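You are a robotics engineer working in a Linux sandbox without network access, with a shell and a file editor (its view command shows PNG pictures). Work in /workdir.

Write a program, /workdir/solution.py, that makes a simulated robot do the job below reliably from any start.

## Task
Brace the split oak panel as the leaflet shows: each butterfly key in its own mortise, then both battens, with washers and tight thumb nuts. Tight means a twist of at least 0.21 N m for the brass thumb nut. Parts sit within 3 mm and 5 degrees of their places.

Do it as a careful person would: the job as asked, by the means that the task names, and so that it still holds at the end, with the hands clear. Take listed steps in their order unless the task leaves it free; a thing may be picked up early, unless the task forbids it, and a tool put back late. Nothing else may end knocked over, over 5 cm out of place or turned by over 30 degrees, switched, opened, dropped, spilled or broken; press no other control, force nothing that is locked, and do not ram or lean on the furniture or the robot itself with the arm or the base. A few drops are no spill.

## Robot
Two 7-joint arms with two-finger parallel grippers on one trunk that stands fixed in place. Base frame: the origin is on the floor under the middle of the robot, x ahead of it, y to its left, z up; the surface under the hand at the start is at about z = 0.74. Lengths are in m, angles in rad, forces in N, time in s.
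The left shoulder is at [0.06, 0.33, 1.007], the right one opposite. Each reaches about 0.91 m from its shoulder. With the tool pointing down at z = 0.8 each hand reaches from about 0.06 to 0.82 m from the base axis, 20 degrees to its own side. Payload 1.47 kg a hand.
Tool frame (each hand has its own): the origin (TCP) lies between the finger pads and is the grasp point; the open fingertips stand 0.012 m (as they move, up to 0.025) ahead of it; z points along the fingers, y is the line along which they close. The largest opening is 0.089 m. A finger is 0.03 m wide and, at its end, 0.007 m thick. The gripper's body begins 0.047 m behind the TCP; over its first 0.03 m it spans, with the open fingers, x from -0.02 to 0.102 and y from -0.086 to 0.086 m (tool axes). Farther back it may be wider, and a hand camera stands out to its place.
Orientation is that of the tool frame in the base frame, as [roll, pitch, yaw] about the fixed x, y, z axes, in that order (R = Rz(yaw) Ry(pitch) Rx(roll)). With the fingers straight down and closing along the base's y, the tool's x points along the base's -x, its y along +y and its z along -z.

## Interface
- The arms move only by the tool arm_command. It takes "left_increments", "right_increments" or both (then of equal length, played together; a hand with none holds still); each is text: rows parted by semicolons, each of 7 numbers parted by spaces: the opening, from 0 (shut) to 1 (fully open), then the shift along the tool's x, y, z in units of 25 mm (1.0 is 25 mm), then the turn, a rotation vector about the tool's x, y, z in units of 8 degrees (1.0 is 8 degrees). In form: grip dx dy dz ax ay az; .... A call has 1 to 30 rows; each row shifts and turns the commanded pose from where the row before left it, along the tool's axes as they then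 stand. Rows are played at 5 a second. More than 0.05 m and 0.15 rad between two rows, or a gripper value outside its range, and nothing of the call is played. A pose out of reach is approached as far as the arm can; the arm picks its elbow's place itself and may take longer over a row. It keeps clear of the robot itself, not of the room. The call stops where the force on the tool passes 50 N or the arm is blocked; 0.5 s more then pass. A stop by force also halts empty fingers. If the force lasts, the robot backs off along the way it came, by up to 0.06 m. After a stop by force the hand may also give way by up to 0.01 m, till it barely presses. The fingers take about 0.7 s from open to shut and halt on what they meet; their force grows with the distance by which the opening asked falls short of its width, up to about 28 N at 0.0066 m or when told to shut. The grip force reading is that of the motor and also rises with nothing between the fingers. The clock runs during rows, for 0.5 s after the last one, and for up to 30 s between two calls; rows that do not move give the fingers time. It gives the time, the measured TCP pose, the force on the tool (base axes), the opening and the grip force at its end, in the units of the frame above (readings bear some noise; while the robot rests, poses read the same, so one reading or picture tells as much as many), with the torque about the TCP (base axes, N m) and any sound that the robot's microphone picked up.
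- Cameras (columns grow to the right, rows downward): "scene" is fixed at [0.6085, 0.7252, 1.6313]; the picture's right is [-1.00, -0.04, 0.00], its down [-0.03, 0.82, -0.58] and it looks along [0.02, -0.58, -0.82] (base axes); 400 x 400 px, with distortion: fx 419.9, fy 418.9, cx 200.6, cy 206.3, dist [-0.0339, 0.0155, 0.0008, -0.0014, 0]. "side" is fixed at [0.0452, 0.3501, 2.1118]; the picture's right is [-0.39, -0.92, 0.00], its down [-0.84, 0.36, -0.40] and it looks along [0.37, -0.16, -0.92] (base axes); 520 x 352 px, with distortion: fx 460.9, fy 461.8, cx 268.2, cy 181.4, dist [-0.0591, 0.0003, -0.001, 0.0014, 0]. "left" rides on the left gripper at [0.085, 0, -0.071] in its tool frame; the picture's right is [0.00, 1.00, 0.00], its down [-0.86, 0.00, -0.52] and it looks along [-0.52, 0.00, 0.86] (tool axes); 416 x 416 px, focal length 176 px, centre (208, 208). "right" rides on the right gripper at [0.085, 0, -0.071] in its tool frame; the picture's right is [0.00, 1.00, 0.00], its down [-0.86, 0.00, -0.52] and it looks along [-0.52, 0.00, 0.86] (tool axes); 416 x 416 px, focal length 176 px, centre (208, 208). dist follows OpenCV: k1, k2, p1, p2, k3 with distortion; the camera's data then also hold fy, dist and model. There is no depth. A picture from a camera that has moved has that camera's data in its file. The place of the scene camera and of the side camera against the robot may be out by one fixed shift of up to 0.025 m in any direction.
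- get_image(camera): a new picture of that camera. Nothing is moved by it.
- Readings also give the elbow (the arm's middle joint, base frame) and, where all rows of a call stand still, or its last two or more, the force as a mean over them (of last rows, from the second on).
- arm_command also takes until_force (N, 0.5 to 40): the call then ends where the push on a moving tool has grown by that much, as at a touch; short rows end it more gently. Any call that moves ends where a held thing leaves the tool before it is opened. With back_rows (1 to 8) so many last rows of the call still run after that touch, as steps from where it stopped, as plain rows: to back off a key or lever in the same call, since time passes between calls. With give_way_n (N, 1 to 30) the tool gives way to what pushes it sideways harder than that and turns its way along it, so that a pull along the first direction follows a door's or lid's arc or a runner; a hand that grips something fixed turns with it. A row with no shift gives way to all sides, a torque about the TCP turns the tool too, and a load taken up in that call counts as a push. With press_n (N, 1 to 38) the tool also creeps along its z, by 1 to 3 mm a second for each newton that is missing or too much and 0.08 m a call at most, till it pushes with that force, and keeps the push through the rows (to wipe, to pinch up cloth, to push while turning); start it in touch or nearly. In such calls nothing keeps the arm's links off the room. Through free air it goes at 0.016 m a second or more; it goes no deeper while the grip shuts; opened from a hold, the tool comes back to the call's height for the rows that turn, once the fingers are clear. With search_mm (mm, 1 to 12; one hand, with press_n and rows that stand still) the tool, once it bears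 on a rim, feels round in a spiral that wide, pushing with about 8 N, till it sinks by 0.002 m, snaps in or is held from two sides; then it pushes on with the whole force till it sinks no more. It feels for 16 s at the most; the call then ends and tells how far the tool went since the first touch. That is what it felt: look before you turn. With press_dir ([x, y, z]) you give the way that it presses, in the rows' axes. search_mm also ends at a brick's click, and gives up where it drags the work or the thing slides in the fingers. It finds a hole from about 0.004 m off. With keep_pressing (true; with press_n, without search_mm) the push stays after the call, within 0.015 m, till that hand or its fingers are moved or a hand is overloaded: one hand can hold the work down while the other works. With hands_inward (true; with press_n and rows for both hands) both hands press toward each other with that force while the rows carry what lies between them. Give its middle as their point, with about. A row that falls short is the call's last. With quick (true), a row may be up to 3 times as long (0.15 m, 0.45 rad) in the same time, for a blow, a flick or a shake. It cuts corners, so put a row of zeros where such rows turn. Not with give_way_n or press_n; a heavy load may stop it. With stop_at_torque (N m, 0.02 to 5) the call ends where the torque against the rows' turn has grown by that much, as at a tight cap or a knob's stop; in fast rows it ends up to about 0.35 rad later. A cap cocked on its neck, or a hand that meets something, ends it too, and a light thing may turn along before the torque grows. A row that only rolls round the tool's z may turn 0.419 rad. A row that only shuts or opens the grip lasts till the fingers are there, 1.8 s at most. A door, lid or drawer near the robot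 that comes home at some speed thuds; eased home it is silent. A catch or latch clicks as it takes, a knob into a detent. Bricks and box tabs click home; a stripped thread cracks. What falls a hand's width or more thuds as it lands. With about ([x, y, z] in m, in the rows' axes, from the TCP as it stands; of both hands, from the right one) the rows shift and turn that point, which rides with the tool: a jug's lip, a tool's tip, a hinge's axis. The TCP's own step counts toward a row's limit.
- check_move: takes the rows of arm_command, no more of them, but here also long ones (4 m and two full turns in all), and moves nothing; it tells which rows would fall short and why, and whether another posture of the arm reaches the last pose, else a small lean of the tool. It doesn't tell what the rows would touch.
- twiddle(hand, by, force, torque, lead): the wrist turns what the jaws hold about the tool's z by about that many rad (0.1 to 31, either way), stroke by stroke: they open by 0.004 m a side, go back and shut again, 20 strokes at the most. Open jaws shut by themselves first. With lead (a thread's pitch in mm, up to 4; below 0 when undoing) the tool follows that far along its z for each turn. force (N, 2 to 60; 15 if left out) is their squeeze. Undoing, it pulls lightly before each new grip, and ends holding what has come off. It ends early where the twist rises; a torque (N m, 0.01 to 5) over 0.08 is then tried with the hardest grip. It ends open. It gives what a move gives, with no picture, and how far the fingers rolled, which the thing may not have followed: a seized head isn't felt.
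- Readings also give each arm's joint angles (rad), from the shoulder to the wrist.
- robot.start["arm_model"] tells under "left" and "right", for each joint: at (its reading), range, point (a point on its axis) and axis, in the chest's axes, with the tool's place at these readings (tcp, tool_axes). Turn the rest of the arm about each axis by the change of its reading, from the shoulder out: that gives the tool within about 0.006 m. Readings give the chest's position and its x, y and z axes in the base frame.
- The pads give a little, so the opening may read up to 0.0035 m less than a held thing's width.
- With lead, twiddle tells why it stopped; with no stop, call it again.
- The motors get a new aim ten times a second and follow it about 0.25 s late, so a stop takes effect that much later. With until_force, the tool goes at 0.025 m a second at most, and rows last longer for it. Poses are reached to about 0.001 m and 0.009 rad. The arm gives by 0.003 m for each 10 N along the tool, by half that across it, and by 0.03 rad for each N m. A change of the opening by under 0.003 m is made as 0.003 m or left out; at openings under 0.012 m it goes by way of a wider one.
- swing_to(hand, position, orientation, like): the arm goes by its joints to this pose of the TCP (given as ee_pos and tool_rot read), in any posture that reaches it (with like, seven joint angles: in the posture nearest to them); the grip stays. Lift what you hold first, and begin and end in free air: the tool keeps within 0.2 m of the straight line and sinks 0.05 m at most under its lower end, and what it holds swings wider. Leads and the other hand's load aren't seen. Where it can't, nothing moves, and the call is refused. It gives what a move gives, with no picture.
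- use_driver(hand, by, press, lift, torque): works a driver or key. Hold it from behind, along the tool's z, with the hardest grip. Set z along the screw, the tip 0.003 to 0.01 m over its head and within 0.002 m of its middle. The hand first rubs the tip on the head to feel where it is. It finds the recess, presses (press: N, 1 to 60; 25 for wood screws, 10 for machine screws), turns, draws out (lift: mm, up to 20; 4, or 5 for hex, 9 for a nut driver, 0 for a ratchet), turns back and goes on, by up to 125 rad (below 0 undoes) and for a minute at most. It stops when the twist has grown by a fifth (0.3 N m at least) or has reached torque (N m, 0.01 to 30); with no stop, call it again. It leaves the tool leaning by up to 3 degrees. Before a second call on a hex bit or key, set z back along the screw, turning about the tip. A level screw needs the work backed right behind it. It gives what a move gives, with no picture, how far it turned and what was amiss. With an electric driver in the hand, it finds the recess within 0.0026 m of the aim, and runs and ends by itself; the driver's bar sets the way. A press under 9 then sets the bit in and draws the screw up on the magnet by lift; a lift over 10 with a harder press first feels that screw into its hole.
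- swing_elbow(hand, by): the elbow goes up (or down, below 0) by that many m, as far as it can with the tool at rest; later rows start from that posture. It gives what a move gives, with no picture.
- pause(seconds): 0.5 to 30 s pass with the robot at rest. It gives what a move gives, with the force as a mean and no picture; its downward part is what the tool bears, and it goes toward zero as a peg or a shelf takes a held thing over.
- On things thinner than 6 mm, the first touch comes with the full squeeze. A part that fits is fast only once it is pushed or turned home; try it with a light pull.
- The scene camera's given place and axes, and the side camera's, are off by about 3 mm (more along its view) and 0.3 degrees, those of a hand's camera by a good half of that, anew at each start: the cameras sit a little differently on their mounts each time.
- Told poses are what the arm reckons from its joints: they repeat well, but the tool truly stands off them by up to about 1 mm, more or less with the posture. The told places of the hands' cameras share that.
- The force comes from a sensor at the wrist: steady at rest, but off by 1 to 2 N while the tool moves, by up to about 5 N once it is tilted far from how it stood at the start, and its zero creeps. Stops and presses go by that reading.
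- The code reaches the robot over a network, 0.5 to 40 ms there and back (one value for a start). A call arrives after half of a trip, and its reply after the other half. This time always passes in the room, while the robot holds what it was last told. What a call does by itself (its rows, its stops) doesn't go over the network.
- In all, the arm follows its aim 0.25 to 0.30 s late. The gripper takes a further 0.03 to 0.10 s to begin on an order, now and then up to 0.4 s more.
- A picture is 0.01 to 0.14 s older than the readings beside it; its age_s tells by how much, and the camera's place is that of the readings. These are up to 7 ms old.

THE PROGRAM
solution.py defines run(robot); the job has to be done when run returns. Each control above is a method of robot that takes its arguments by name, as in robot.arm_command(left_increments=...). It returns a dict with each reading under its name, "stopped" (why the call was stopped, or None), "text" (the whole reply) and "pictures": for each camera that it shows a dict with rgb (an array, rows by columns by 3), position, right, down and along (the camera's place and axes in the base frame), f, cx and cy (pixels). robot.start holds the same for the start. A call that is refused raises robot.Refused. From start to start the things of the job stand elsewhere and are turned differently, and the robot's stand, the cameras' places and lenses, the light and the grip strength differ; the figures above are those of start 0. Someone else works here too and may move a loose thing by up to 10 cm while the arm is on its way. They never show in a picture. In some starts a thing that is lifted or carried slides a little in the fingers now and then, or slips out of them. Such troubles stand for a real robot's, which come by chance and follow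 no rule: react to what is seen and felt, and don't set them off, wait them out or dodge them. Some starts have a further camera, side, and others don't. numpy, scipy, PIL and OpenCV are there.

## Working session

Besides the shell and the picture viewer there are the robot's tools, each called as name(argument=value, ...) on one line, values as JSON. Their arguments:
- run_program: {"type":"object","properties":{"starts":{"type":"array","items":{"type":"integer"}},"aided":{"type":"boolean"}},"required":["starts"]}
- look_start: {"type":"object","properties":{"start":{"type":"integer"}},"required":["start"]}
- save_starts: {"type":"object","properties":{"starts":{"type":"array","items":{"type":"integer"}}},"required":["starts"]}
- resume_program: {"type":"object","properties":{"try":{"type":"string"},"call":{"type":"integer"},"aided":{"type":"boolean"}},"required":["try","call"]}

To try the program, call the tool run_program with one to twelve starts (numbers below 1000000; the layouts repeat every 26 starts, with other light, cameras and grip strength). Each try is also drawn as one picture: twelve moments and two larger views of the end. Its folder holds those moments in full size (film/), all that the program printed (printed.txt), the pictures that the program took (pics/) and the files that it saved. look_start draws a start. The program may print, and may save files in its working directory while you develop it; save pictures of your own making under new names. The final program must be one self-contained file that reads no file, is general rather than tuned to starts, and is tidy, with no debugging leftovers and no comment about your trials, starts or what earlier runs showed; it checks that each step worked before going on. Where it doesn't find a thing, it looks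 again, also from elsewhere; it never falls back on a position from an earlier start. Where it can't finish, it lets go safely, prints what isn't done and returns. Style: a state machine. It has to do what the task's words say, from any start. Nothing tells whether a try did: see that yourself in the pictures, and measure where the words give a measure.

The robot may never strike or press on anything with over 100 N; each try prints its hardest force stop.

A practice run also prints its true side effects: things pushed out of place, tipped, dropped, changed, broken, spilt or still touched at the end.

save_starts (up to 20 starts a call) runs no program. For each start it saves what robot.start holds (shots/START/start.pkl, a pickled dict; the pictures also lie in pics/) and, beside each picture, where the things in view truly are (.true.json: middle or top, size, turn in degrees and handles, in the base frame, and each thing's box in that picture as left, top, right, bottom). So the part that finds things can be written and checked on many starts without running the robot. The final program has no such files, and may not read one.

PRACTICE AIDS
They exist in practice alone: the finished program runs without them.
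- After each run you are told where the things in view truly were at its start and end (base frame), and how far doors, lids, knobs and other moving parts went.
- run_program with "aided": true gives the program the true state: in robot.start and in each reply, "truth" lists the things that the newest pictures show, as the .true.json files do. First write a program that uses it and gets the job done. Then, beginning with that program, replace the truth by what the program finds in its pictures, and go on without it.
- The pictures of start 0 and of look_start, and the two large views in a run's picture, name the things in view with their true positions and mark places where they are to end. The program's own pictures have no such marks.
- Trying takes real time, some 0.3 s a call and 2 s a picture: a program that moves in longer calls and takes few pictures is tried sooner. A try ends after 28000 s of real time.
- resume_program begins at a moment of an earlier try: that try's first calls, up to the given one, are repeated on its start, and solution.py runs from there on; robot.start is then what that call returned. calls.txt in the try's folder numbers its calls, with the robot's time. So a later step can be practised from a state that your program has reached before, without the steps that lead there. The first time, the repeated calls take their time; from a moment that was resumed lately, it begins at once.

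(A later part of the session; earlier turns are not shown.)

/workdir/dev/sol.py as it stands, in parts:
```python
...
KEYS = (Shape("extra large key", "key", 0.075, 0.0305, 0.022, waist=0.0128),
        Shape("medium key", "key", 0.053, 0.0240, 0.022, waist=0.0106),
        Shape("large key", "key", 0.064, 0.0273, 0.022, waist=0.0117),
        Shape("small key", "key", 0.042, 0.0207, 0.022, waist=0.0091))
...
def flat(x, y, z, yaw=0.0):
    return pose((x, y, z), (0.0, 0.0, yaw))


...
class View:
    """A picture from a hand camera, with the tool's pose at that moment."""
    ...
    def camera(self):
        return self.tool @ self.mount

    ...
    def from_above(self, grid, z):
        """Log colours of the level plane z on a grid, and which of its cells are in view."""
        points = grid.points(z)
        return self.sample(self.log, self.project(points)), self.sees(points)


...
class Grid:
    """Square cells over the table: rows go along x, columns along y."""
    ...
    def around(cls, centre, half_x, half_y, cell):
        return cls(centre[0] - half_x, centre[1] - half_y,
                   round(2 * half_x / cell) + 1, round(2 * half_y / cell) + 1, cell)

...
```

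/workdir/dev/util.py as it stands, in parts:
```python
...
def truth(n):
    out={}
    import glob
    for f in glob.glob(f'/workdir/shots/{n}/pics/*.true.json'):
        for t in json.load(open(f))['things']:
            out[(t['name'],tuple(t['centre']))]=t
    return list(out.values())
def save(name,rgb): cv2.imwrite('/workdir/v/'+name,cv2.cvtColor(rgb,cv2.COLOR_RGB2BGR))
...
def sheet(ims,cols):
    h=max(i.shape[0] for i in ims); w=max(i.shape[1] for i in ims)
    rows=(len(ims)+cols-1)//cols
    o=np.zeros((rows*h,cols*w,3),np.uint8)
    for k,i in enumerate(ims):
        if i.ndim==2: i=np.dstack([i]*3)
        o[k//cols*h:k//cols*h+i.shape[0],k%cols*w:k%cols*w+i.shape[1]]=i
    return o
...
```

run_program(starts=[0,1,2,3,4,5,6,7,8], aided=true)

```text
start 0: the program ran to its end; ended at 36 s after 19 calls; force stops 0; side effects: none; picture: runs/009_start0/film.png
truly, at the start (base frame, m): small butterfly key middle [0.676, -0.12, 0.751], turned 33.0 degrees; large butterfly key middle [0.588, 0.475, 0.751], turned 107.0 degrees; medium butterfly key middle [0.717, 0.44, 0.751], turned -26.0 degrees; extra large butterfly key middle [0.366, -0.072, 0.751], turned -153.0 degrees; pale batten middle [0.453, 0.373, 0.749], turned 107.0 degrees; pale batten middle [0.439, 0.124, 0.749], turned -165.0 degrees; thick white washer middle [0.809, 0.463, 0.744], turned -173.0 degrees; thick white washer middle [0.764, 0.165, 0.744], turned -23.0 degrees; thick white washer middle [0.615, -0.175, 0.744], turned 152.0 degrees; thick white washer middle [0.446, -0.086, 0.744], turned -118.0 degrees; brass thumb nut middle [0.661, 0.475, 0.748], turned -14.0 degrees; brass thumb nut middle [0.63, 0.406, 0.748], turned -35.0 degrees; brass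 thumb nut middle [0.548, -0.091, 0.748], turned -169.0 degrees; brass thumb nut middle [0.748, -0.2, 0.748], turned -20.0 degrees; gilt capital middle [0.434, -0.288, 0.748], turned -90.0 degrees; split oak panel middle [0.614, 0.125, 0.776], turned -90.0 degrees
truly, at the end (base frame, m): small butterfly key middle [0.676, -0.12, 0.751], turned 33.0 degrees; large butterfly key middle [0.588, 0.475, 0.751], turned 107.0 degrees; medium butterfly key middle [0.717, 0.44, 0.751], turned -26.0 degrees; extra large butterfly key middle [0.366, -0.072, 0.751], turned -153.0 degrees; pale batten middle [0.453, 0.373, 0.749], turned 107.0 degrees; pale batten middle [0.439, 0.124, 0.749], turned -165.0 degrees; thick white washer middle [0.809, 0.463, 0.744], turned -173.0 degrees; thick white washer middle [0.764, 0.165, 0.744], turned -23.0 degrees; thick white washer middle [0.615, -0.175, 0.744], turned 152.0 degrees; thick white washer middle [0.446, -0.086, 0.744], turned -118.0 degrees; brass thumb nut middle [0.661, 0.475, 0.748], turned -14.0 degrees; brass thumb nut middle [0.63, 0.406, 0.748], turned -35.0 degrees; brass thumb nut middle [0.548, -0.091, 0.748], turned -169.0 degrees; brass thumb nut middle [0.748, -0.2, 0.748], turned -20.0 degrees; red column middle [0.464, -0.41, 0.79], turned -90.0 degrees; blue column middle [0.519, -0.41, 0.79], turned -90.0 degrees
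left -0.27 0 [0.14 0.  ] -0.36 [0.0003 0.0038] 11.4
left 0.08 0 [ 0.44 -0.  ] 0.13 [0.002  0.0025] 14.0
left 0.16 0.3 [0.49 0.  ] 0.02 [0.0013 0.0058] 16.3
left -0.05 0.28 [ 0.29 -0.  ] -0.02 [0.0018 0.0042] 18.9
the left hand did not get where it was sent (out of reach)  [-0.1579, -0.3021, 1.2069]
left joints allow a turn about the tool's z of: [3.84, -2.269]
chest position: [-0.0, 0.0002, 1.0072]
chest axes: [[1.0, -0.0001, 0.0], [0.0001, 1.0, 0.0], [0.0, 0.0, 1.0]]
left -0.29 0.24 [0.07 0.  ] 0.78 [0.0437 0.0094] 22.2
right 0.16 0.3 [ 0.5 -0. ] -0.1 [0.0019 0.0091] 28.1
right -0.05 0.28 [0.31 0.  ] 0.08 [0.0013 0.0037] 30.6
right -0.29 0.24 [ 0.13 -0.  ] -0.58 [0.0007 0.0071] 34.0

start 1: the program ran to its end; ended at 34 s after 19 calls; force stops 0; side effects: none; picture: runs/009_start1/film.png
truly, at the start (base frame, m): small butterfly key middle [0.384, -0.067, 0.751], turned 62.0 degrees; large butterfly key middle [0.427, 0.324, 0.751], turned -101.0 degrees; medium butterfly key middle [0.597, 0.37, 0.751], turned -133.0 degrees; extra large butterfly key middle [0.719, -0.054, 0.751], turned 84.0 degrees; pale batten middle [0.589, 0.298, 0.749], turned -81.0 degrees; pale batten middle [0.581, -0.167, 0.749], turned 107.0 degrees; thick white washer middle [0.72, 0.071, 0.744], turned -73.0 degrees; thick white washer middle [0.705, 0.391, 0.744], turned 178.0 degrees; thick white washer middle [0.71, 0.028, 0.744], turned -4.0 degrees; thick white washer middle [0.704, -0.241, 0.744], turned 100.0 degrees; brass thumb nut middle [0.419, 0.43, 0.748], turned -98.0 degrees; brass thumb nut middle [0.726, 0.318, 0.748], turned 92.0 degrees; brass thumb nut middle [0.777, -0.193, 0.748], turned 111.0 degrees; brass thumb nut middle [0.399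, -0.201, 0.748], turned 109.0 degrees; gilt capital middle [0.444, -0.338, 0.748], turned -90.0 degrees; gilt capital middle [0.504, -0.338, 0.748], turned -90.0 degrees
truly, at the end (base frame, m): small butterfly key middle [0.384, -0.067, 0.751], turned 62.0 degrees; large butterfly key middle [0.427, 0.324, 0.751], turned -101.0 degrees; medium butterfly key middle [0.597, 0.37, 0.751], turned -133.0 degrees; extra large butterfly key middle [0.719, -0.054, 0.751], turned 84.0 degrees; pale batten middle [0.589, 0.298, 0.749], turned -81.0 degrees; pale batten middle [0.581, -0.167, 0.749], turned 107.0 degrees; thick white washer middle [0.72, 0.071, 0.744], turned -73.0 degrees; thick white washer middle [0.705, 0.391, 0.744], turned 178.0 degrees; thick white washer middle [0.71, 0.028, 0.744], turned -4.0 degrees; thick white washer middle [0.704, -0.241, 0.744], turned 100.0 degrees; brass thumb nut middle [0.419, 0.43, 0.748], turned -98.0 degrees; brass thumb nut middle [0.726, 0.318, 0.748], turned 92.0 degrees; brass thumb nut middle [0.777, -0.193, 0.748], turned 111.0 degrees; brass thumb nut middle [0.399, -0.201, 0.748], turned 109.0 degrees; red column middle [0.414, -0.46, 0.79], turned -90.0 degrees; blue column middle [0.469, -0.46, 0.79], turned -90.0 degrees
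left -0.27 0 [ 0.14 -0.  ] -0.38 [0.0005 0.0047] 11.2
left 0.08 0 [0.42 0.  ] 0.13 [0.0018 0.0078] 13.7
left 0.16 0.3 [ 0.44 -0.  ] 0.02 [0.0014 0.0058] 15.9
left -0.05 0.28 [ 0.24 -0.  ] 0.01 [0.0015 0.0099] 17.7
the left hand did not get where it was sent (out of reach) 0.1709, -0.413, 1.176]
left joints allow a turn about the tool's z of: [3.665, -2.269]
chest position: [-0.0001, -0.0001, 1.0071]
chest axes: [[1.0, -0.0001, 0.0], [0.0001, 1.0, 0.0], [0.0, 0.0, 1.0]]
left -0.29 0.24 [ 0.06 -0.  ] 0.74 [0.0896 0.0435] 20.6
right 0.16 0.3 [ 0.45 -0.  ] 0.39 [0.0025 0.0034] 25.5
right -0.05 0.28 [0.25 0.  ] -0.45 [0.0017 0.0054] 28.1
the right hand did not get where it was sent (out of reach) .006 m and 0.017 rad)
right joints allow a turn about the tool's z of: [2.269, -3.665]
chest position: [-0.0001, -0.0001, 1.0071]
chest axes: [[1.0, 0.0, -0.0001], [0.0, 1.0, 0.0], [0.0001, 0.0, 1.0]]
right -0.29 0.24 [ 0.07 -0.  ] -0.71 [0.0455 0.0709] 31.1

start 2: the program ran to its end; ended at 34 s after 19 calls; force stops 0; side effects: none; picture: runs/009_start2/film.png
truly, at the start (base frame, m): small butterfly key middle [0.644, -0.117, 0.751], turned -114.0 degrees; large butterfly key middle [0.603, 0.437, 0.751], turned 97.0 degrees; medium butterfly key middle [0.375, 0.35, 0.751], turned 51.0 degrees; extra large butterfly key middle [0.513, -0.173, 0.751], turned -109.0 degrees; pale batten middle [0.566, 0.37, 0.749], turned -87.0 degrees; pale batten middle [0.714, 0.149, 0.749], turned 15.0 degrees; thick white washer middle [0.404, 0.081, 0.744], turned 173.0 degrees; thick white washer middle [0.424, 0.463, 0.744], turned -80.0 degrees; thick white washer middle [0.741, -0.181, 0.744], turned -46.0 degrees; thick white washer middle [0.702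, -0.1, 0.744], turned -36.0 degrees; brass thumb nut middle [0.701, 0.334, 0.748], turned -85.0 degrees; brass thumb nut middle [0.789, 0.373, 0.748], turned 8.0 degrees; brass thumb nut middle [0.716, -0.022, 0.748], turned 28.0 degrees; brass thumb nut middle [0.502, -0.11, 0.748], turned -70.0 degrees; split oak panel middle [0.564, 0.125, 0.776], turned -90.0 degrees; gilt capital middle [0.384, -0.288, 0.748], turned -90.0 degrees
truly, at the end (base frame, m): small butterfly key middle [0.644, -0.117, 0.751], turned -114.0 degrees; large butterfly key middle [0.603, 0.437, 0.751], turned 97.0 degrees; medium butterfly key middle [0.375, 0.35, 0.751], turned 51.0 degrees; extra large butterfly key middle [0.513, -0.173, 0.751], turned -109.0 degrees; pale batten middle [0.566, 0.37, 0.749], turned -87.0 degrees; pale batten middle [0.714, 0.149, 0.749], turned 15.0 degrees; thick white washer middle [0.404, 0.081, 0.744], turned 173.0 degrees; thick white washer middle [0.424, 0.463, 0.744], turned -80.0 degrees; thick white washer middle [0.741, -0.181, 0.744], turned -46.0 degrees; thick white washer middle [0.702, -0.1, 0.744], turned -36.0 degrees; brass thumb nut middle [0.701, 0.334, 0.748], turned -85.0 degrees; brass thumb nut middle [0.789, 0.373, 0.748], turned 8.0 degrees; brass thumb nut middle [0.716, -0.022, 0.748], turned 28.0 degrees; brass thumb nut middle [0.502, -0.11, 0.748], turned -70.0 degrees; red column middle [0.414, -0.41, 0.79], turned -90.0 degrees; blue column middle [0.469, -0.41, 0.79], turned -90.0 degrees
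left -0.27 0 [ 0.1 -0. ] 0.75 [0.001  0.0083] 12.2
left 0.08 0 [ 0.39 -0.  ] 0.89 [0.0024 0.0102] 14.6
left 0.16 0.3 [ 0.44 -0.  ] 0.84 [0.0022 0.0036] 17.1
left -0.05 0.28 [ 0.24 -0.  ] 0.99 [0.0011 0.0033] 19.1
the left hand did not get where it was sent (out of reach) ht_elbow: [-0.1671, -0.352, 1.1979]
left joints allow a turn about the tool's z of: [3.84, -2.269]
chest position: [0.0, -0.0002, 1.007]
chest axes: [[1.0, 0.0, 0.0], [0.0, 1.0, 0.0], [0.0, 0.0, 1.0]]
left -0.29 0.24 [ 0.06 -0.  ] 0.79 [0.0937 0.0055] 20.8
right 0.16 0.3 [0.45 0.  ] 0.12 [0.0014 0.0034] 25.9
right -0.05 0.28 [ 0.26 -0.  ] -0.08 [0.002  0.0046] 28.5
right -0.29 0.24 [0.09 0.  ] -0.77 [0.0074 0.017 ] 31.4

start 3: the program ran to its end; ended at 33 s after 19 calls; force stops 0; side effects: none; picture: runs/009_start3/film.png
truly, at the start (base frame, m): small butterfly key middle [0.692, -0.066, 0.751], turned 58.0 degrees; large butterfly key middle [0.414, 0.369, 0.751], turned -19.0 degrees; medium butterfly key middle [0.6, 0.493, 0.751], turned 137.0 degrees; extra large butterfly key middle [0.501, -0.146, 0.751], turned 80.0 degrees; pale batten middle [0.397, 0.206, 0.749], turned 178.0 degrees; pale batten middle [0.538, -0.066, 0.749], turned -78.0 degrees; thick white washer middle [0.811, 0.494, 0.744], turned -134.0 degrees; thick white washer middle [0.474, 0.441, 0.744], turned -28.0 degrees; thick white washer middle [0.602, -0.136, 0.744], turned -33.0 degrees; thick white washer middle [0.699, -0.005, 0.744], turned 72.0 degrees; brass thumb nut middle [0.527, 0.417, 0.748], turned 75.0 degrees; brass thumb nut middle [0.726, 0.318, 0.748], turned -11.0 degrees; brass thumb nut middle [0.724, 0.121, 0.748], turned 24.0 degrees; brass thumb nut middle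 [0.809, -0.113, 0.748], turned 25.0 degrees; gilt capital middle [0.444, -0.238, 0.748], turned -90.0 degrees; gilt capital middle [0.384, -0.238, 0.748], turned -90.0 degrees
truly, at the end (base frame, m): small butterfly key middle [0.692, -0.066, 0.751], turned 58.0 degrees; large butterfly key middle [0.414, 0.369, 0.751], turned -19.0 degrees; medium butterfly key middle [0.6, 0.493, 0.751], turned 137.0 degrees; extra large butterfly key middle [0.501, -0.146, 0.751], turned 80.0 degrees; pale batten middle [0.397, 0.206, 0.749], turned 178.0 degrees; pale batten middle [0.538, -0.066, 0.749], turned -78.0 degrees; thick white washer middle [0.811, 0.494, 0.744], turned -134.0 degrees; thick white washer middle [0.474, 0.441, 0.744], turned -28.0 degrees; thick white washer middle [0.602, -0.136, 0.744], turned -33.0 degrees; thick white washer middle [0.699, -0.005, 0.744], turned 72.0 degrees; brass thumb nut middle [0.527, 0.417, 0.748], turned 75.0 degrees; brass thumb nut middle [0.726, 0.318, 0.748], turned -11.0 degrees; brass thumb nut middle [0.724, 0.121, 0.748], turned 24.0 degrees; brass thumb nut middle [0.809, -0.113, 0.748], turned 25.0 degrees; red column middle [0.414, -0.36, 0.79], turned -90.0 degrees; blue column middle [0.469, -0.36, 0.79], turned -90.0 degrees
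the left hand did not get where it was sent (out of reach) [-0.1679, -0.3581, 1.1959]
left joints allow a turn about the tool's z of: [3.491, -2.443]
chest position: [0.0002, -0.0, 1.0071]
chest axes: [[1.0, -0.0002, 0.0], [0.0002, 1.0, 0.0], [0.0, 0.0, 1.0]]
left -0.27 0 [ 0.08 -0.  ] 0.57 [0.0155 0.1581] 11.7
left 0.08 0 [ 0.38 -0.  ] 0.92 [0.0018 0.0037] 14.3
left 0.16 0.3 [ 0.45 -0.  ] 0.83 [0.0003 0.0065] 16.5
left -0.05 0.28 [ 0.25 -0.  ] 0.98 [0.0008 0.0045] 18.3
the left hand did not get where it was sent (out of reach) _elbow: [-0.1679, -0.3581, 1.1959]
left joints allow a turn about the tool's z of: [3.84, -2.269]
chest position: [0.0001, -0.0, 1.0071]
chest axes: [[1.0, 0.0, 0.0], [0.0, 1.0, 0.0], [0.0, 0.0, 1.0]]
left -0.29 0.24 [ 0.06 -0.  ] 0.83 [0.0803 0.0326] 20.3
right 0.16 0.3 [0.47 0.  ] 0.14 [0.0018 0.0054] 25.4
right -0.05 0.28 [ 0.28 -0.  ] -0.07 [0.0016 0.003 ] 28.0
right -0.29 0.24 [ 0.12 -0.  ] -0.42 [0.0003 0.0025] 30.4

start 4: the program ran to its end; ended at 32 s after 19 calls; force stops 0; side effects: none; picture: runs/009_start4/film.png
truly, at the start (base frame, m): small butterfly key middle [0.439, -0.216, 0.751], turned 113.0 degrees; large butterfly key middle [0.372, 0.076, 0.751], turned -24.0 degrees; medium butterfly key middle [0.61, 0.321, 0.751], turned 170.0 degrees; extra large butterfly key middle [0.79, -0.265, 0.751], turned -61.0 degrees; pale batten middle [0.537, 0.259, 0.749], turned -91.0 degrees; pale batten middle [0.603, -0.278, 0.749], turned -46.0 degrees; thick white washer middle [0.44, 0.306, 0.744], turned -25.0 degrees; thick white washer middle [0.716, 0.237, 0.744], turned -48.0 degrees; thick white washer middle [0.709, -0.017, 0.744], turned -49.0 degrees; thick white washer middle [0.732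, -0.149, 0.744], turned 20.0 degrees; brass thumb nut middle [0.867, 0.281, 0.748], turned 121.0 degrees; brass thumb nut middle [0.72, 0.151, 0.748], turned 58.0 degrees; brass thumb nut middle [0.715, 0.065, 0.748], turned 12.0 degrees; brass thumb nut middle [0.71, -0.282, 0.748], turned 93.0 degrees; split oak panel middle [0.564, 0.025, 0.776], turned -90.0 degrees; gilt capital middle [0.384, -0.388, 0.748], turned -90.0 degrees
truly, at the end (base frame, m): small butterfly key middle [0.439, -0.216, 0.751], turned 113.0 degrees; large butterfly key middle [0.372, 0.076, 0.751], turned -24.0 degrees; medium butterfly key middle [0.61, 0.321, 0.751], turned 170.0 degrees; extra large butterfly key middle [0.79, -0.265, 0.751], turned -61.0 degrees; pale batten middle [0.537, 0.259, 0.749], turned -91.0 degrees; pale batten middle [0.603, -0.278, 0.749], turned -46.0 degrees; thick white washer middle [0.44, 0.306, 0.744], turned -25.0 degrees; thick white washer middle [0.716, 0.237, 0.744], turned -48.0 degrees; thick white washer middle [0.709, -0.017, 0.744], turned -49.0 degrees; thick white washer middle [0.732, -0.149, 0.744], turned 20.0 degrees; brass thumb nut middle [0.867, 0.281, 0.748], turned 121.0 degrees; brass thumb nut middle [0.72, 0.151, 0.748], turned 58.0 degrees; brass thumb nut middle [0.715, 0.065, 0.748], turned 12.0 degrees; brass thumb nut middle [0.71, -0.282, 0.748], turned 93.0 degrees; red column middle [0.414, -0.51, 0.79], turned -90.0 degrees; gilt capital middle [0.384, -0.388, 0.748], turned -90.0 degrees
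left -0.27 0 [ 0.17 -0.  ] -0.44 [0.0002 0.0036] 10.9
left 0.08 0 [ 0.43 -0.  ] 0.13 [0.0015 0.0075] 13.3
left 0.16 0.3 [ 0.44 -0.  ] 0.04 [0.0018 0.0062] 15.6
left -0.05 0.28 [ 0.23 -0.  ] -0.06 [0.0008 0.0042] 17.5
the left hand did not get where it was sent (out of reach) w: [-0.167, -0.3472, 1.1981]
left joints allow a turn about the tool's z of: [3.665, -2.269]
chest position: [0.0, 0.0001, 1.007]
chest axes: [[1.0, -0.0001, 0.0], [0.0001, 1.0, 0.0], [0.0, 0.0, 1.0]]
left -0.29 0.24 [ 0.06 -0.  ] 0.66 [0.0954 0.0961] 20.1
right 0.16 0.3 [ 0.44 -0.  ] 0.21 [0.0012 0.0021] 25.4
right -0.05 0.28 [ 0.24 -0.  ] -0.2 [0.0014 0.0033] 27.9
the right hand did not get where it was sent (out of reach) t by 0.032 m and 0.035 rad)
right joints allow a turn about the tool's z of: [2.269, -3.665]
chest position: [0.0, 0.0001, 1.007]
chest axes: [[1.0, 0.0001, 0.0], [-0.0001, 1.0, 0.0], [0.0, 0.0, 1.0]]
right -0.29 0.24 [ 0.06 -0.  ] -0.7 [0.0709 0.0953] 30.4

start 5: the program ran to its end; ended at 34 s after 19 calls; force stops 0; side effects: none; picture: runs/009_start5/film.png
truly, at the start (base frame, m): small butterfly key middle [0.332, -0.202, 0.751], turned -93.0 degrees; large butterfly key middle [0.702, 0.29, 0.751], turned 77.0 degrees; medium butterfly key middle [0.698, 0.235, 0.751], turned 82.0 degrees; extra large butterfly key middle [0.496, -0.306, 0.751], turned -25.0 degrees; pale batten middle [0.329, 0.137, 0.749], turned -105.0 degrees; pale batten middle [0.499, -0.224, 0.749], turned -88.0 degrees; thick white washer middle [0.796, 0.306, 0.744], turned 102.0 degrees; thick white washer middle [0.634, 0.37, 0.744], turned -1.0 degrees; thick white washer middle [0.707, 0.008, 0.744], turned 133.0 degrees; thick white washer middle [0.719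, -0.1, 0.744], turned 178.0 degrees; brass thumb nut middle [0.719, 0.119, 0.748], turned -92.0 degrees; brass thumb nut middle [0.586, 0.332, 0.748], turned -119.0 degrees; brass thumb nut middle [0.776, -0.272, 0.748], turned 108.0 degrees; brass thumb nut middle [0.711, -0.221, 0.748], turned 37.0 degrees; split oak panel middle [0.564, 0.025, 0.776], turned -90.0 degrees; gilt capital middle [0.384, -0.388, 0.748], turned -90.0 degrees
truly, at the end (base frame, m): small butterfly key middle [0.332, -0.202, 0.751], turned -93.0 degrees; large butterfly key middle [0.702, 0.29, 0.751], turned 77.0 degrees; medium butterfly key middle [0.698, 0.235, 0.751], turned 82.0 degrees; extra large butterfly key middle [0.496, -0.306, 0.751], turned -25.0 degrees; pale batten middle [0.329, 0.137, 0.749], turned -105.0 degrees; pale batten middle [0.499, -0.224, 0.749], turned -88.0 degrees; thick white washer middle [0.796, 0.306, 0.744], turned 102.0 degrees; thick white washer middle [0.634, 0.37, 0.744], turned -1.0 degrees; thick white washer middle [0.707, 0.008, 0.744], turned 133.0 degrees; thick white washer middle [0.719, -0.1, 0.744], turned 178.0 degrees; brass thumb nut middle [0.719, 0.119, 0.748], turned -92.0 degrees; brass thumb nut middle [0.586, 0.332, 0.748], turned -119.0 degrees; brass thumb nut middle [0.776, -0.272, 0.748], turned 108.0 degrees; brass thumb nut middle [0.711, -0.221, 0.748], turned 37.0 degrees; red column middle [0.414, -0.51, 0.79], turned -90.0 degrees; gilt capital middle [0.384, -0.388, 0.748], turned -90.0 degrees
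left -0.27 0 [ 0.17 -0.  ] -0.51 [0.0006 0.0024] 11.1
left 0.08 0 [ 0.43 -0.  ] 0.18 [0.0024 0.0038] 14.3
left 0.16 0.3 [0.44 0.  ] 0.08 [0.0013 0.005 ] 17.4
left -0.05 0.28 [ 0.23 -0.  ] -0.14 [0.0026 0.0041] 20.0
the left hand did not get where it was sent (out of reach)  [-0.1689, -0.3539, 1.196]
left joints allow a turn about the tool's z of: [3.665, -2.443]
chest position: [-0.0001, 0.0, 1.0071]
chest axes: [[1.0, -0.0001, 0.0], [0.0001, 1.0, 0.0], [0.0, 0.0, 1.0]]
left -0.29 0.24 [ 0.06 -0.  ] 0.64 [0.0973 0.0999] 23.1
right 0.16 0.3 [0.44 0.  ] 0.2 [0.0016 0.0055] 27.8
right -0.05 0.28 [ 0.24 -0.  ] -0.24 [0.0012 0.0076] 29.7
the right hand did not get where it was sent (out of reach) ort by 0.035 m and 0.052 rad)
right joints allow a turn about the tool's z of: [2.269, -3.665]
chest position: [0.0, 0.0, 1.0071]
chest axes: [[1.0, 0.0001, 0.0], [-0.0001, 1.0, 0.0], [0.0, 0.0, 1.0]]
right -0.29 0.24 [ 0.06 -0.  ] -0.68 [0.0754 0.0997] 32.1

start 6: the program ran to its end; ended at 33 s after 19 calls; force stops 0; side effects: none; picture: runs/009_start6/film.png
truly, at the start (base frame, m): small butterfly key middle [0.38, 0.225, 0.751], turned 40.0 degrees; large butterfly key middle [0.581, 0.539, 0.751], turned 65.0 degrees; medium butterfly key middle [0.793, 0.483, 0.751], turned 136.0 degrees; extra large butterfly key middle [0.559, -0.066, 0.751], turned -174.0 degrees; pale batten middle [0.425, 0.49, 0.749], turned 81.0 degrees; pale batten middle [0.574, 0.02, 0.749], turned -92.0 degrees; thick white washer middle [0.734, 0.169, 0.744], turned 135.0 degrees; thick white washer middle [0.604, 0.451, 0.744], turned -72.0 degrees; thick white washer middle [0.507, -0.076, 0.744], turned -49.0 degrees; thick white washer middle [0.731,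 -0.03, 0.744], turned 35.0 degrees; brass thumb nut middle [0.721, 0.241, 0.748], turned -132.0 degrees; brass thumb nut middle [0.701, 0.501, 0.748], turned 118.0 degrees; brass thumb nut middle [0.401, -0.011, 0.748], turned 70.0 degrees; brass thumb nut middle [0.632, -0.105, 0.748], turned -125.0 degrees; gilt capital middle [0.444, -0.188, 0.748], turned -90.0 degrees; gilt capital middle [0.504, -0.188, 0.748], turned -90.0 degrees
truly, at the end (base frame, m): small butterfly key middle [0.38, 0.225, 0.751], turned 40.0 degrees; large butterfly key middle [0.581, 0.539, 0.751], turned 65.0 degrees; medium butterfly key middle [0.793, 0.483, 0.751], turned 136.0 degrees; extra large butterfly key middle [0.559, -0.066, 0.751], turned -174.0 degrees; pale batten middle [0.425, 0.49, 0.749], turned 81.0 degrees; pale batten middle [0.574, 0.02, 0.749], turned -92.0 degrees; thick white washer middle [0.734, 0.169, 0.744], turned 135.0 degrees; thick white washer middle [0.604, 0.451, 0.744], turned -72.0 degrees; thick white washer middle [0.507, -0.076, 0.744], turned -49.0 degrees; thick white washer middle [0.731, -0.03, 0.744], turned 35.0 degrees; brass thumb nut middle [0.721, 0.241, 0.748], turned -132.0 degrees; brass thumb nut middle [0.701, 0.501, 0.748], turned 118.0 degrees; brass thumb nut middle [0.401, -0.011, 0.748], turned 70.0 degrees; brass thumb nut middle [0.632, -0.105, 0.748], turned -125.0 degrees; red column middle [0.414, -0.31, 0.79], turned -90.0 degrees; blue column middle [0.469, -0.31, 0.79], turned -90.0 degrees
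the left hand did not get where it was sent (out of reach) [-0.139, -0.2459, 1.211]
left joints allow a turn about the tool's z of: [3.316, -2.618]
chest position: [0.0001, -0.0003, 1.007]
chest axes: [[1.0, -0.0002, 0.0], [0.0002, 1.0, 0.0], [0.0, 0.0, 1.0]]
left -0.27 0 [ 0.07 -0.  ] 0.39 [0.033  0.2528] 11.7
left 0.08 0 [0.37 0.  ] 0.92 [0.0014 0.0086] 13.9
left 0.16 0.3 [0.47 0.  ] 0.79 [0.0006 0.007 ] 16.1
left -0.05 0.28 [ 0.26 -0.  ] 0.99 [0.0014 0.0068] 18.1
the left hand did not get where it was sent (out of reach)  [-0.1392, -0.2473, 1.2121]
left joints allow a turn about the tool's z of: [3.84, -2.094]
chest position: [-0.0, -0.0004, 1.007]
chest axes: [[1.0, 0.0001, 0.0], [-0.0001, 1.0, 0.0], [0.0, 0.0, 1.0]]
left -0.29 0.24 [0.07 0.  ] 0.84 [0.054 0.039] 19.9
right 0.16 0.3 [ 0.49 -0.  ] -0.36 [0.0021 0.0024] 25.3
right -0.05 0.28 [0.31 0.  ] 0.16 [0.0022 0.0077] 27.9
right -0.29 0.24 [ 0.16 -0.  ] 0.66 [0.002  0.0061] 29.7

start 7: the program ran to its end; ended at 34 s after 19 calls; force stops 0; side effects: none; picture: runs/009_start7/film.png
truly, at the start (base frame, m): small butterfly key middle [0.394, -0.142, 0.751], turned 3.0 degrees; large butterfly key middle [0.71, 0.258, 0.751], turned 96.0 degrees; medium butterfly key middle [0.443, 0.299, 0.751], turned 118.0 degrees; extra large butterfly key middle [0.39, -0.014, 0.751], turned -165.0 degrees; pale batten middle [0.32, 0.249, 0.749], turned 156.0 degrees; pale batten middle [0.452, -0.305, 0.749], turned 71.0 degrees; thick white washer middle [0.567, 0.255, 0.744], turned 135.0 degrees; thick white washer middle [0.662, 0.31, 0.744], turned 6.0 degrees; thick white washer middle [0.711, 0.025, 0.744], turned -5.0 degrees; thick white washer middle [0.581, -0.229, 0.744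], turned -168.0 degrees; brass thumb nut middle [0.566, 0.327, 0.748], turned -42.0 degrees; brass thumb nut middle [0.734, 0.074, 0.748], turned 52.0 degrees; brass thumb nut middle [0.721, -0.028, 0.748], turned -44.0 degrees; brass thumb nut middle [0.717, -0.194, 0.748], turned -83.0 degrees; gilt capital middle [0.564, -0.388, 0.748], turned -90.0 degrees; gilt capital middle [0.504, -0.388, 0.748], turned -90.0 degrees
truly, at the end (base frame, m): small butterfly key middle [0.394, -0.142, 0.751], turned 3.0 degrees; large butterfly key middle [0.71, 0.258, 0.751], turned 96.0 degrees; medium butterfly key middle [0.443, 0.299, 0.751], turned 118.0 degrees; extra large butterfly key middle [0.39, -0.014, 0.751], turned -165.0 degrees; pale batten middle [0.32, 0.249, 0.749], turned 156.0 degrees; pale batten middle [0.452, -0.305, 0.749], turned 71.0 degrees; thick white washer middle [0.567, 0.255, 0.744], turned 135.0 degrees; thick white washer middle [0.662, 0.31, 0.744], turned 6.0 degrees; thick white washer middle [0.711, 0.025, 0.744], turned -5.0 degrees; thick white washer middle [0.581, -0.229, 0.744], turned -168.0 degrees; brass thumb nut middle [0.566, 0.327, 0.748], turned -42.0 degrees; brass thumb nut middle [0.734, 0.074, 0.748], turned 52.0 degrees; brass thumb nut middle [0.721, -0.028, 0.748], turned -44.0 degrees; brass thumb nut middle [0.717, -0.194, 0.748], turned -83.0 degrees; red column middle [0.414, -0.51, 0.79], turned -90.0 degrees; gilt capital middle [0.384, -0.388, 0.748], turned -90.0 degrees
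left -0.27 0 [ 0.17 -0.  ] -0.44 [0.0012 0.0047] 11.1
left 0.08 0 [ 0.44 -0.  ] 0.14 [0.0004 0.0068] 13.6
left 0.16 0.3 [0.44 0.  ] 0.01 [0.0019 0.0068] 15.8
left -0.05 0.28 [0.23 0.  ] -0.06 [0.001  0.0049] 18.4
the left hand did not get where it was sent (out of reach) ow: [-0.171, -0.4019, 1.18]
left joints allow a turn about the tool's z of: [3.665, -2.269]
chest position: [0.0, 0.0001, 1.0072]
chest axes: [[1.0, -0.0001, 0.0], [0.0001, 1.0, 0.0], [0.0, 0.0, 1.0]]
left -0.29 0.24 [0.06 0.  ] 0.7 [0.0889 0.0949] 21.5
right 0.16 0.3 [ 0.44 -0.  ] 0.39 [0.0018 0.0063] 27.4
right -0.05 0.28 [0.24 0.  ] -0.48 [0.0008 0.004 ] 29.2
the right hand did not get where it was sent (out of reach)  by 0.031 m and 0.035 rad)
right joints allow a turn about the tool's z of: [2.269, -3.665]
chest position: [0.0, 0.0001, 1.0072]
chest axes: [[1.0, 0.0001, 0.0], [-0.0001, 1.0, 0.0], [0.0, 0.0, 1.0]]
right -0.29 0.24 [ 0.06 -0.  ] -0.69 [0.071  0.0897] 31.7

start 8: the program ran to its end; ended at 34 s after 19 calls; force stops 0; side effects: none; picture: runs/009_start8/film.png
truly, at the start (base frame, m): small butterfly key middle [0.828, -0.168, 0.751], turned 79.0 degrees; large butterfly key middle [0.664, 0.422, 0.751], turned -142.0 degrees; medium butterfly key middle [0.817, 0.461, 0.751], turned 94.0 degrees; extra large butterfly key middle [0.661, -0.213, 0.751], turned -1.0 degrees; pale batten middle [0.481, 0.349, 0.749], turned -77.0 degrees; pale batten middle [0.434, -0.127, 0.749], turned -95.0 degrees; thick white washer middle [0.713, 0.185, 0.744], turned -99.0 degrees; thick white washer middle [0.46, 0.446, 0.744], turned 176.0 degrees; thick white washer middle [0.729, 0.14, 0.744], turned 4.0 degrees; thick white washer middle [0.73, 0.237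, 0.744], turned -177.0 degrees; brass thumb nut middle [0.325, 0.27, 0.748], turned -130.0 degrees; brass thumb nut middle [0.747, 0.457, 0.748], turned 69.0 degrees; brass thumb nut middle [0.622, -0.117, 0.748], turned 175.0 degrees; brass thumb nut middle [0.707, -0.058, 0.748], turned 110.0 degrees; gilt capital middle [0.444, -0.288, 0.748], turned -90.0 degrees; gilt capital middle [0.384, -0.288, 0.748], turned -90.0 degrees
truly, at the end (base frame, m): small butterfly key middle [0.828, -0.168, 0.751], turned 79.0 degrees; large butterfly key middle [0.664, 0.422, 0.751], turned -142.0 degrees; medium butterfly key middle [0.817, 0.461, 0.751], turned 94.0 degrees; extra large butterfly key middle [0.661, -0.213, 0.751], turned -1.0 degrees; pale batten middle [0.481, 0.349, 0.749], turned -77.0 degrees; pale batten middle [0.434, -0.127, 0.749], turned -95.0 degrees; thick white washer middle [0.713, 0.185, 0.744], turned -99.0 degrees; thick white washer middle [0.46, 0.446, 0.744], turned 176.0 degrees; thick white washer middle [0.729, 0.14, 0.744], turned 4.0 degrees; thick white washer middle [0.73, 0.237, 0.744], turned -177.0 degrees; brass thumb nut middle [0.325, 0.27, 0.748], turned -130.0 degrees; brass thumb nut middle [0.747, 0.457, 0.748], turned 69.0 degrees; brass thumb nut middle [0.622, -0.117, 0.748], turned 175.0 degrees; brass thumb nut middle [0.707, -0.058, 0.748], turned 110.0 degrees; red column middle [0.414, -0.41, 0.79], turned -90.0 degrees; blue column middle [0.469, -0.41, 0.79], turned -90.0 degrees
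left -0.27 0 [ 0.1 -0. ] 0.76 [0.0008 0.0024] 12.4
left 0.08 0 [ 0.39 -0.  ] 0.9 [0.0018 0.0086] 14.8
left 0.16 0.3 [ 0.44 -0.  ] 0.84 [0.002 0.01 ] 16.9
left -0.05 0.28 [ 0.24 -0.  ] 1.0 [0.0014 0.0047] 18.7
the left hand did not get where it was sent (out of reach) , -0.3612, 1.195]
left joints allow a turn about the tool's z of: [3.84, -2.269]
chest position: [-0.0003, -0.0001, 1.007]
chest axes: [[1.0, 0.0001, 0.0001], [-0.0001, 1.0, 0.0], [-0.0001, 0.0, 1.0]]
left -0.29 0.24 [ 0.06 -0.  ] 0.79 [0.0905 0.0063] 20.3
right 0.16 0.3 [ 0.45 -0.  ] 0.15 [0.0025 0.0045] 25.3
right -0.05 0.28 [ 0.26 -0.  ] -0.11 [0.002  0.0062] 27.9
right -0.29 0.24 [ 0.09 -0.  ] -0.76 [0.0091 0.0146] 30.7
```

```bash
cd /workdir && ls runs/009_start1 && cat >> dev/util.py <<'E'
def views(S,run,pat='*'):
    out=[]
    for f in sorted(glob.glob(f'/workdir/runs/{run}/v_{pat}.pkl')):
        p=pickle.load(open(f,'rb'))
        v=S.View(dict(rgb=cv2.imdecode(p['png'],1),f=p['f'],cx=p['cx'],cy=p['cy']),p['tool'],p['opening'],p['mount'])
        v.hand=p['hand']; v.t=p['t']; v.truth=p['truth']; v.file=f.split('/')[-1]; v.extra=p
        out.append(v)
    return out
def u8(x): return np.clip(x,0,255).astype(np.uint8)
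E
cat > /tmp/a.py <<'E'
import sys; sys.path.insert(0,'/workdir/dev')
from util import *; import sol as S
V=views(S,'009_start1')
save('a.png',sheet([u8(v.rgb) for v in V],4))
E
python3 /tmp/a.py
```

```text
calls.txt
film
film.png
pics
printed.txt
solution.py
v_000_l_run.pkl
v_001_l_run.pkl
v_002_l_run.pkl
v_003_l_run.pkl
v_004_l_run.pkl
v_005_r_run.pkl
v_006_r_run.pkl
v_007_r_run.pkl
```

View /workdir/v/a.png

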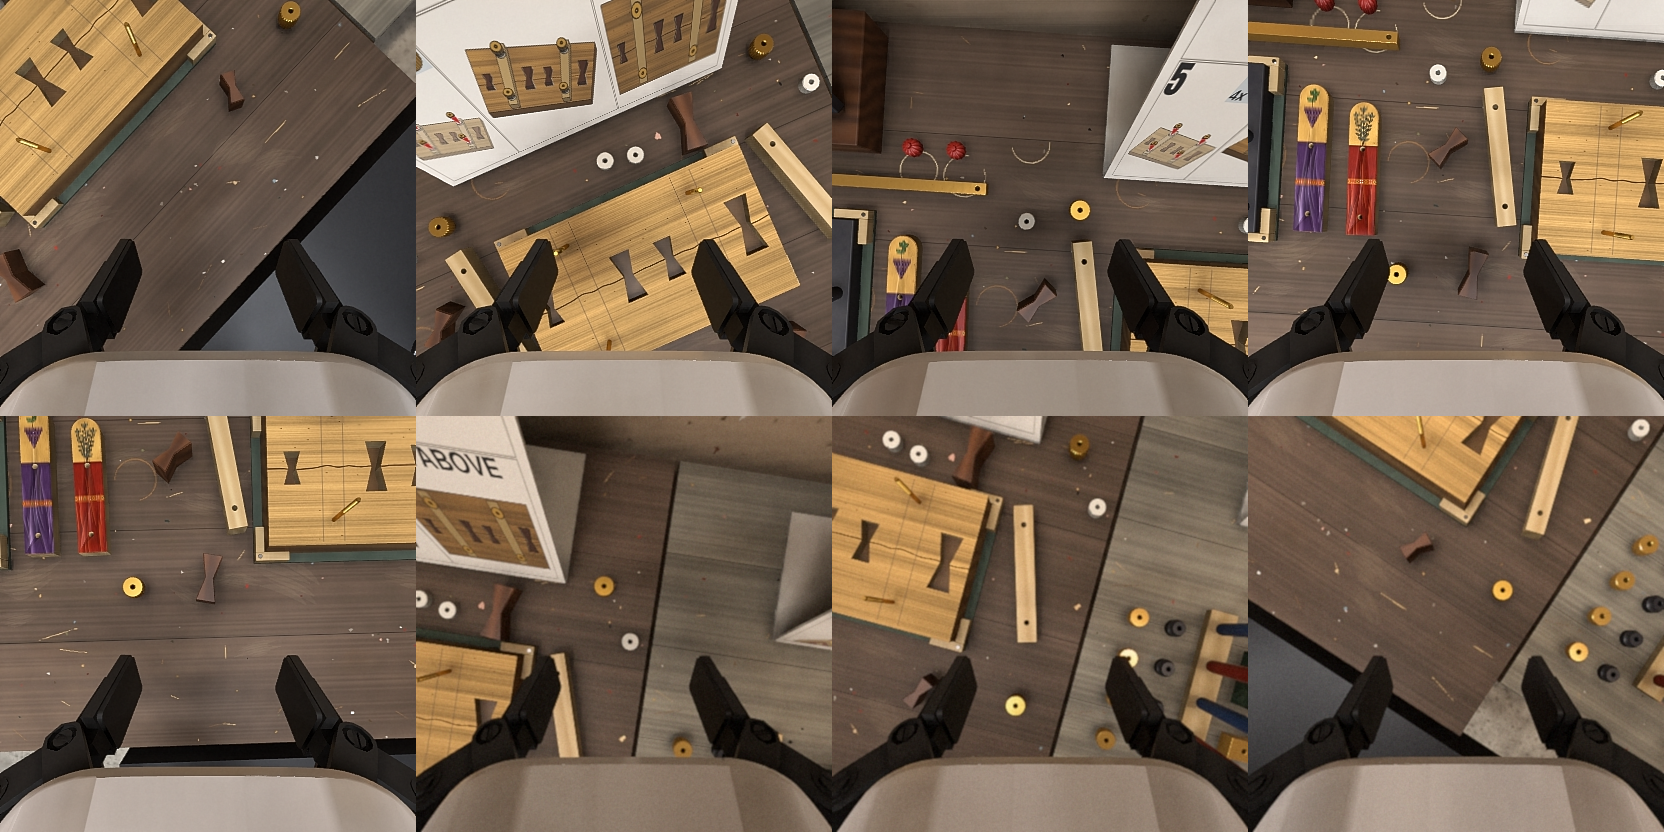

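```bash
cd /workdir && cat >> dev/util.py <<'E'
def tparts(S,n):
    import math
    names={'extra large butterfly key':S.KEYS[0],'medium butterfly key':S.KEYS[1],'large butterfly key':S.KEYS[2],'small butterfly key':S.KEYS[3],'pale batten':S.BATTEN,'thick white washer':S.WASHER,'brass thumb nut':S.NUT}
    out=[]
    for t in (truth(n%26) if isinstance(n,int) else n):
        if t['name'] in names:
            c=t['centre']; sh=names[t['name']]
            if any(s is sh and np.hypot(*(f[:2,3]-c[:2]))<.004 for s,f in out): continue
            out.append((sh,S.flat(c[0],c[1],c[2]-sh.height/2,math.radians(t[TURN]+90))))
    return out
E
python3 - <<'E'
import sys; sys.path.insert(0,'/workdir/dev')
from util import *
print(truth(1)[0])
E
```

```text
{'name': 'small butterfly key', 'centre': [0.384, -0.067, 0.751], 'size': [0.021, 0.042, 0.022], 'yaw': 62.0, 'tilt': 0, 'foot_top_z': [0.74, 0.762], 'box': [79, 104, 101, 134]}
```

```bash
cd /workdir && sed -i "s/t\[TURN\]/t['yaw']/" dev/util.py && cat > /tmp/a.py <<'E'
import sys; sys.path.insert(0,'/workdir/dev')
from util import *; import sol as S
ims=[];ims2=[]
for n in range(0,9):
    V=views(S,f'009_start{n}')
    for sh,f in tparts(S,n):
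        if sh.kind!='key': continue
        k=0
        for v in sorted(V,key=lambda v:np.hypot(*(v.camera[:2,3]-f[:2,3]))):
            g=S.Grid.around(f[:2,3],.06,.06,.001)
            lg,seen=v.from_above(g,.762)
            if not seen[40:80,40:80].all(): continue
            k+=1
            if k>2: break
            ims.append(u8(np.exp(lg)*1.6)[::-1,::-1])
            d=lg-np.median(lg[seen],axis=0)
            ims2.append(u8(np.dstack([128+500*(d[...,0]-d[...,1])]*3))[::-1,::-1])
save('a.png',np.vstack([sheet(ims,14),sheet(ims2,14)]))
E
python3 /tmp/a.py
```

```text
(no output)
```

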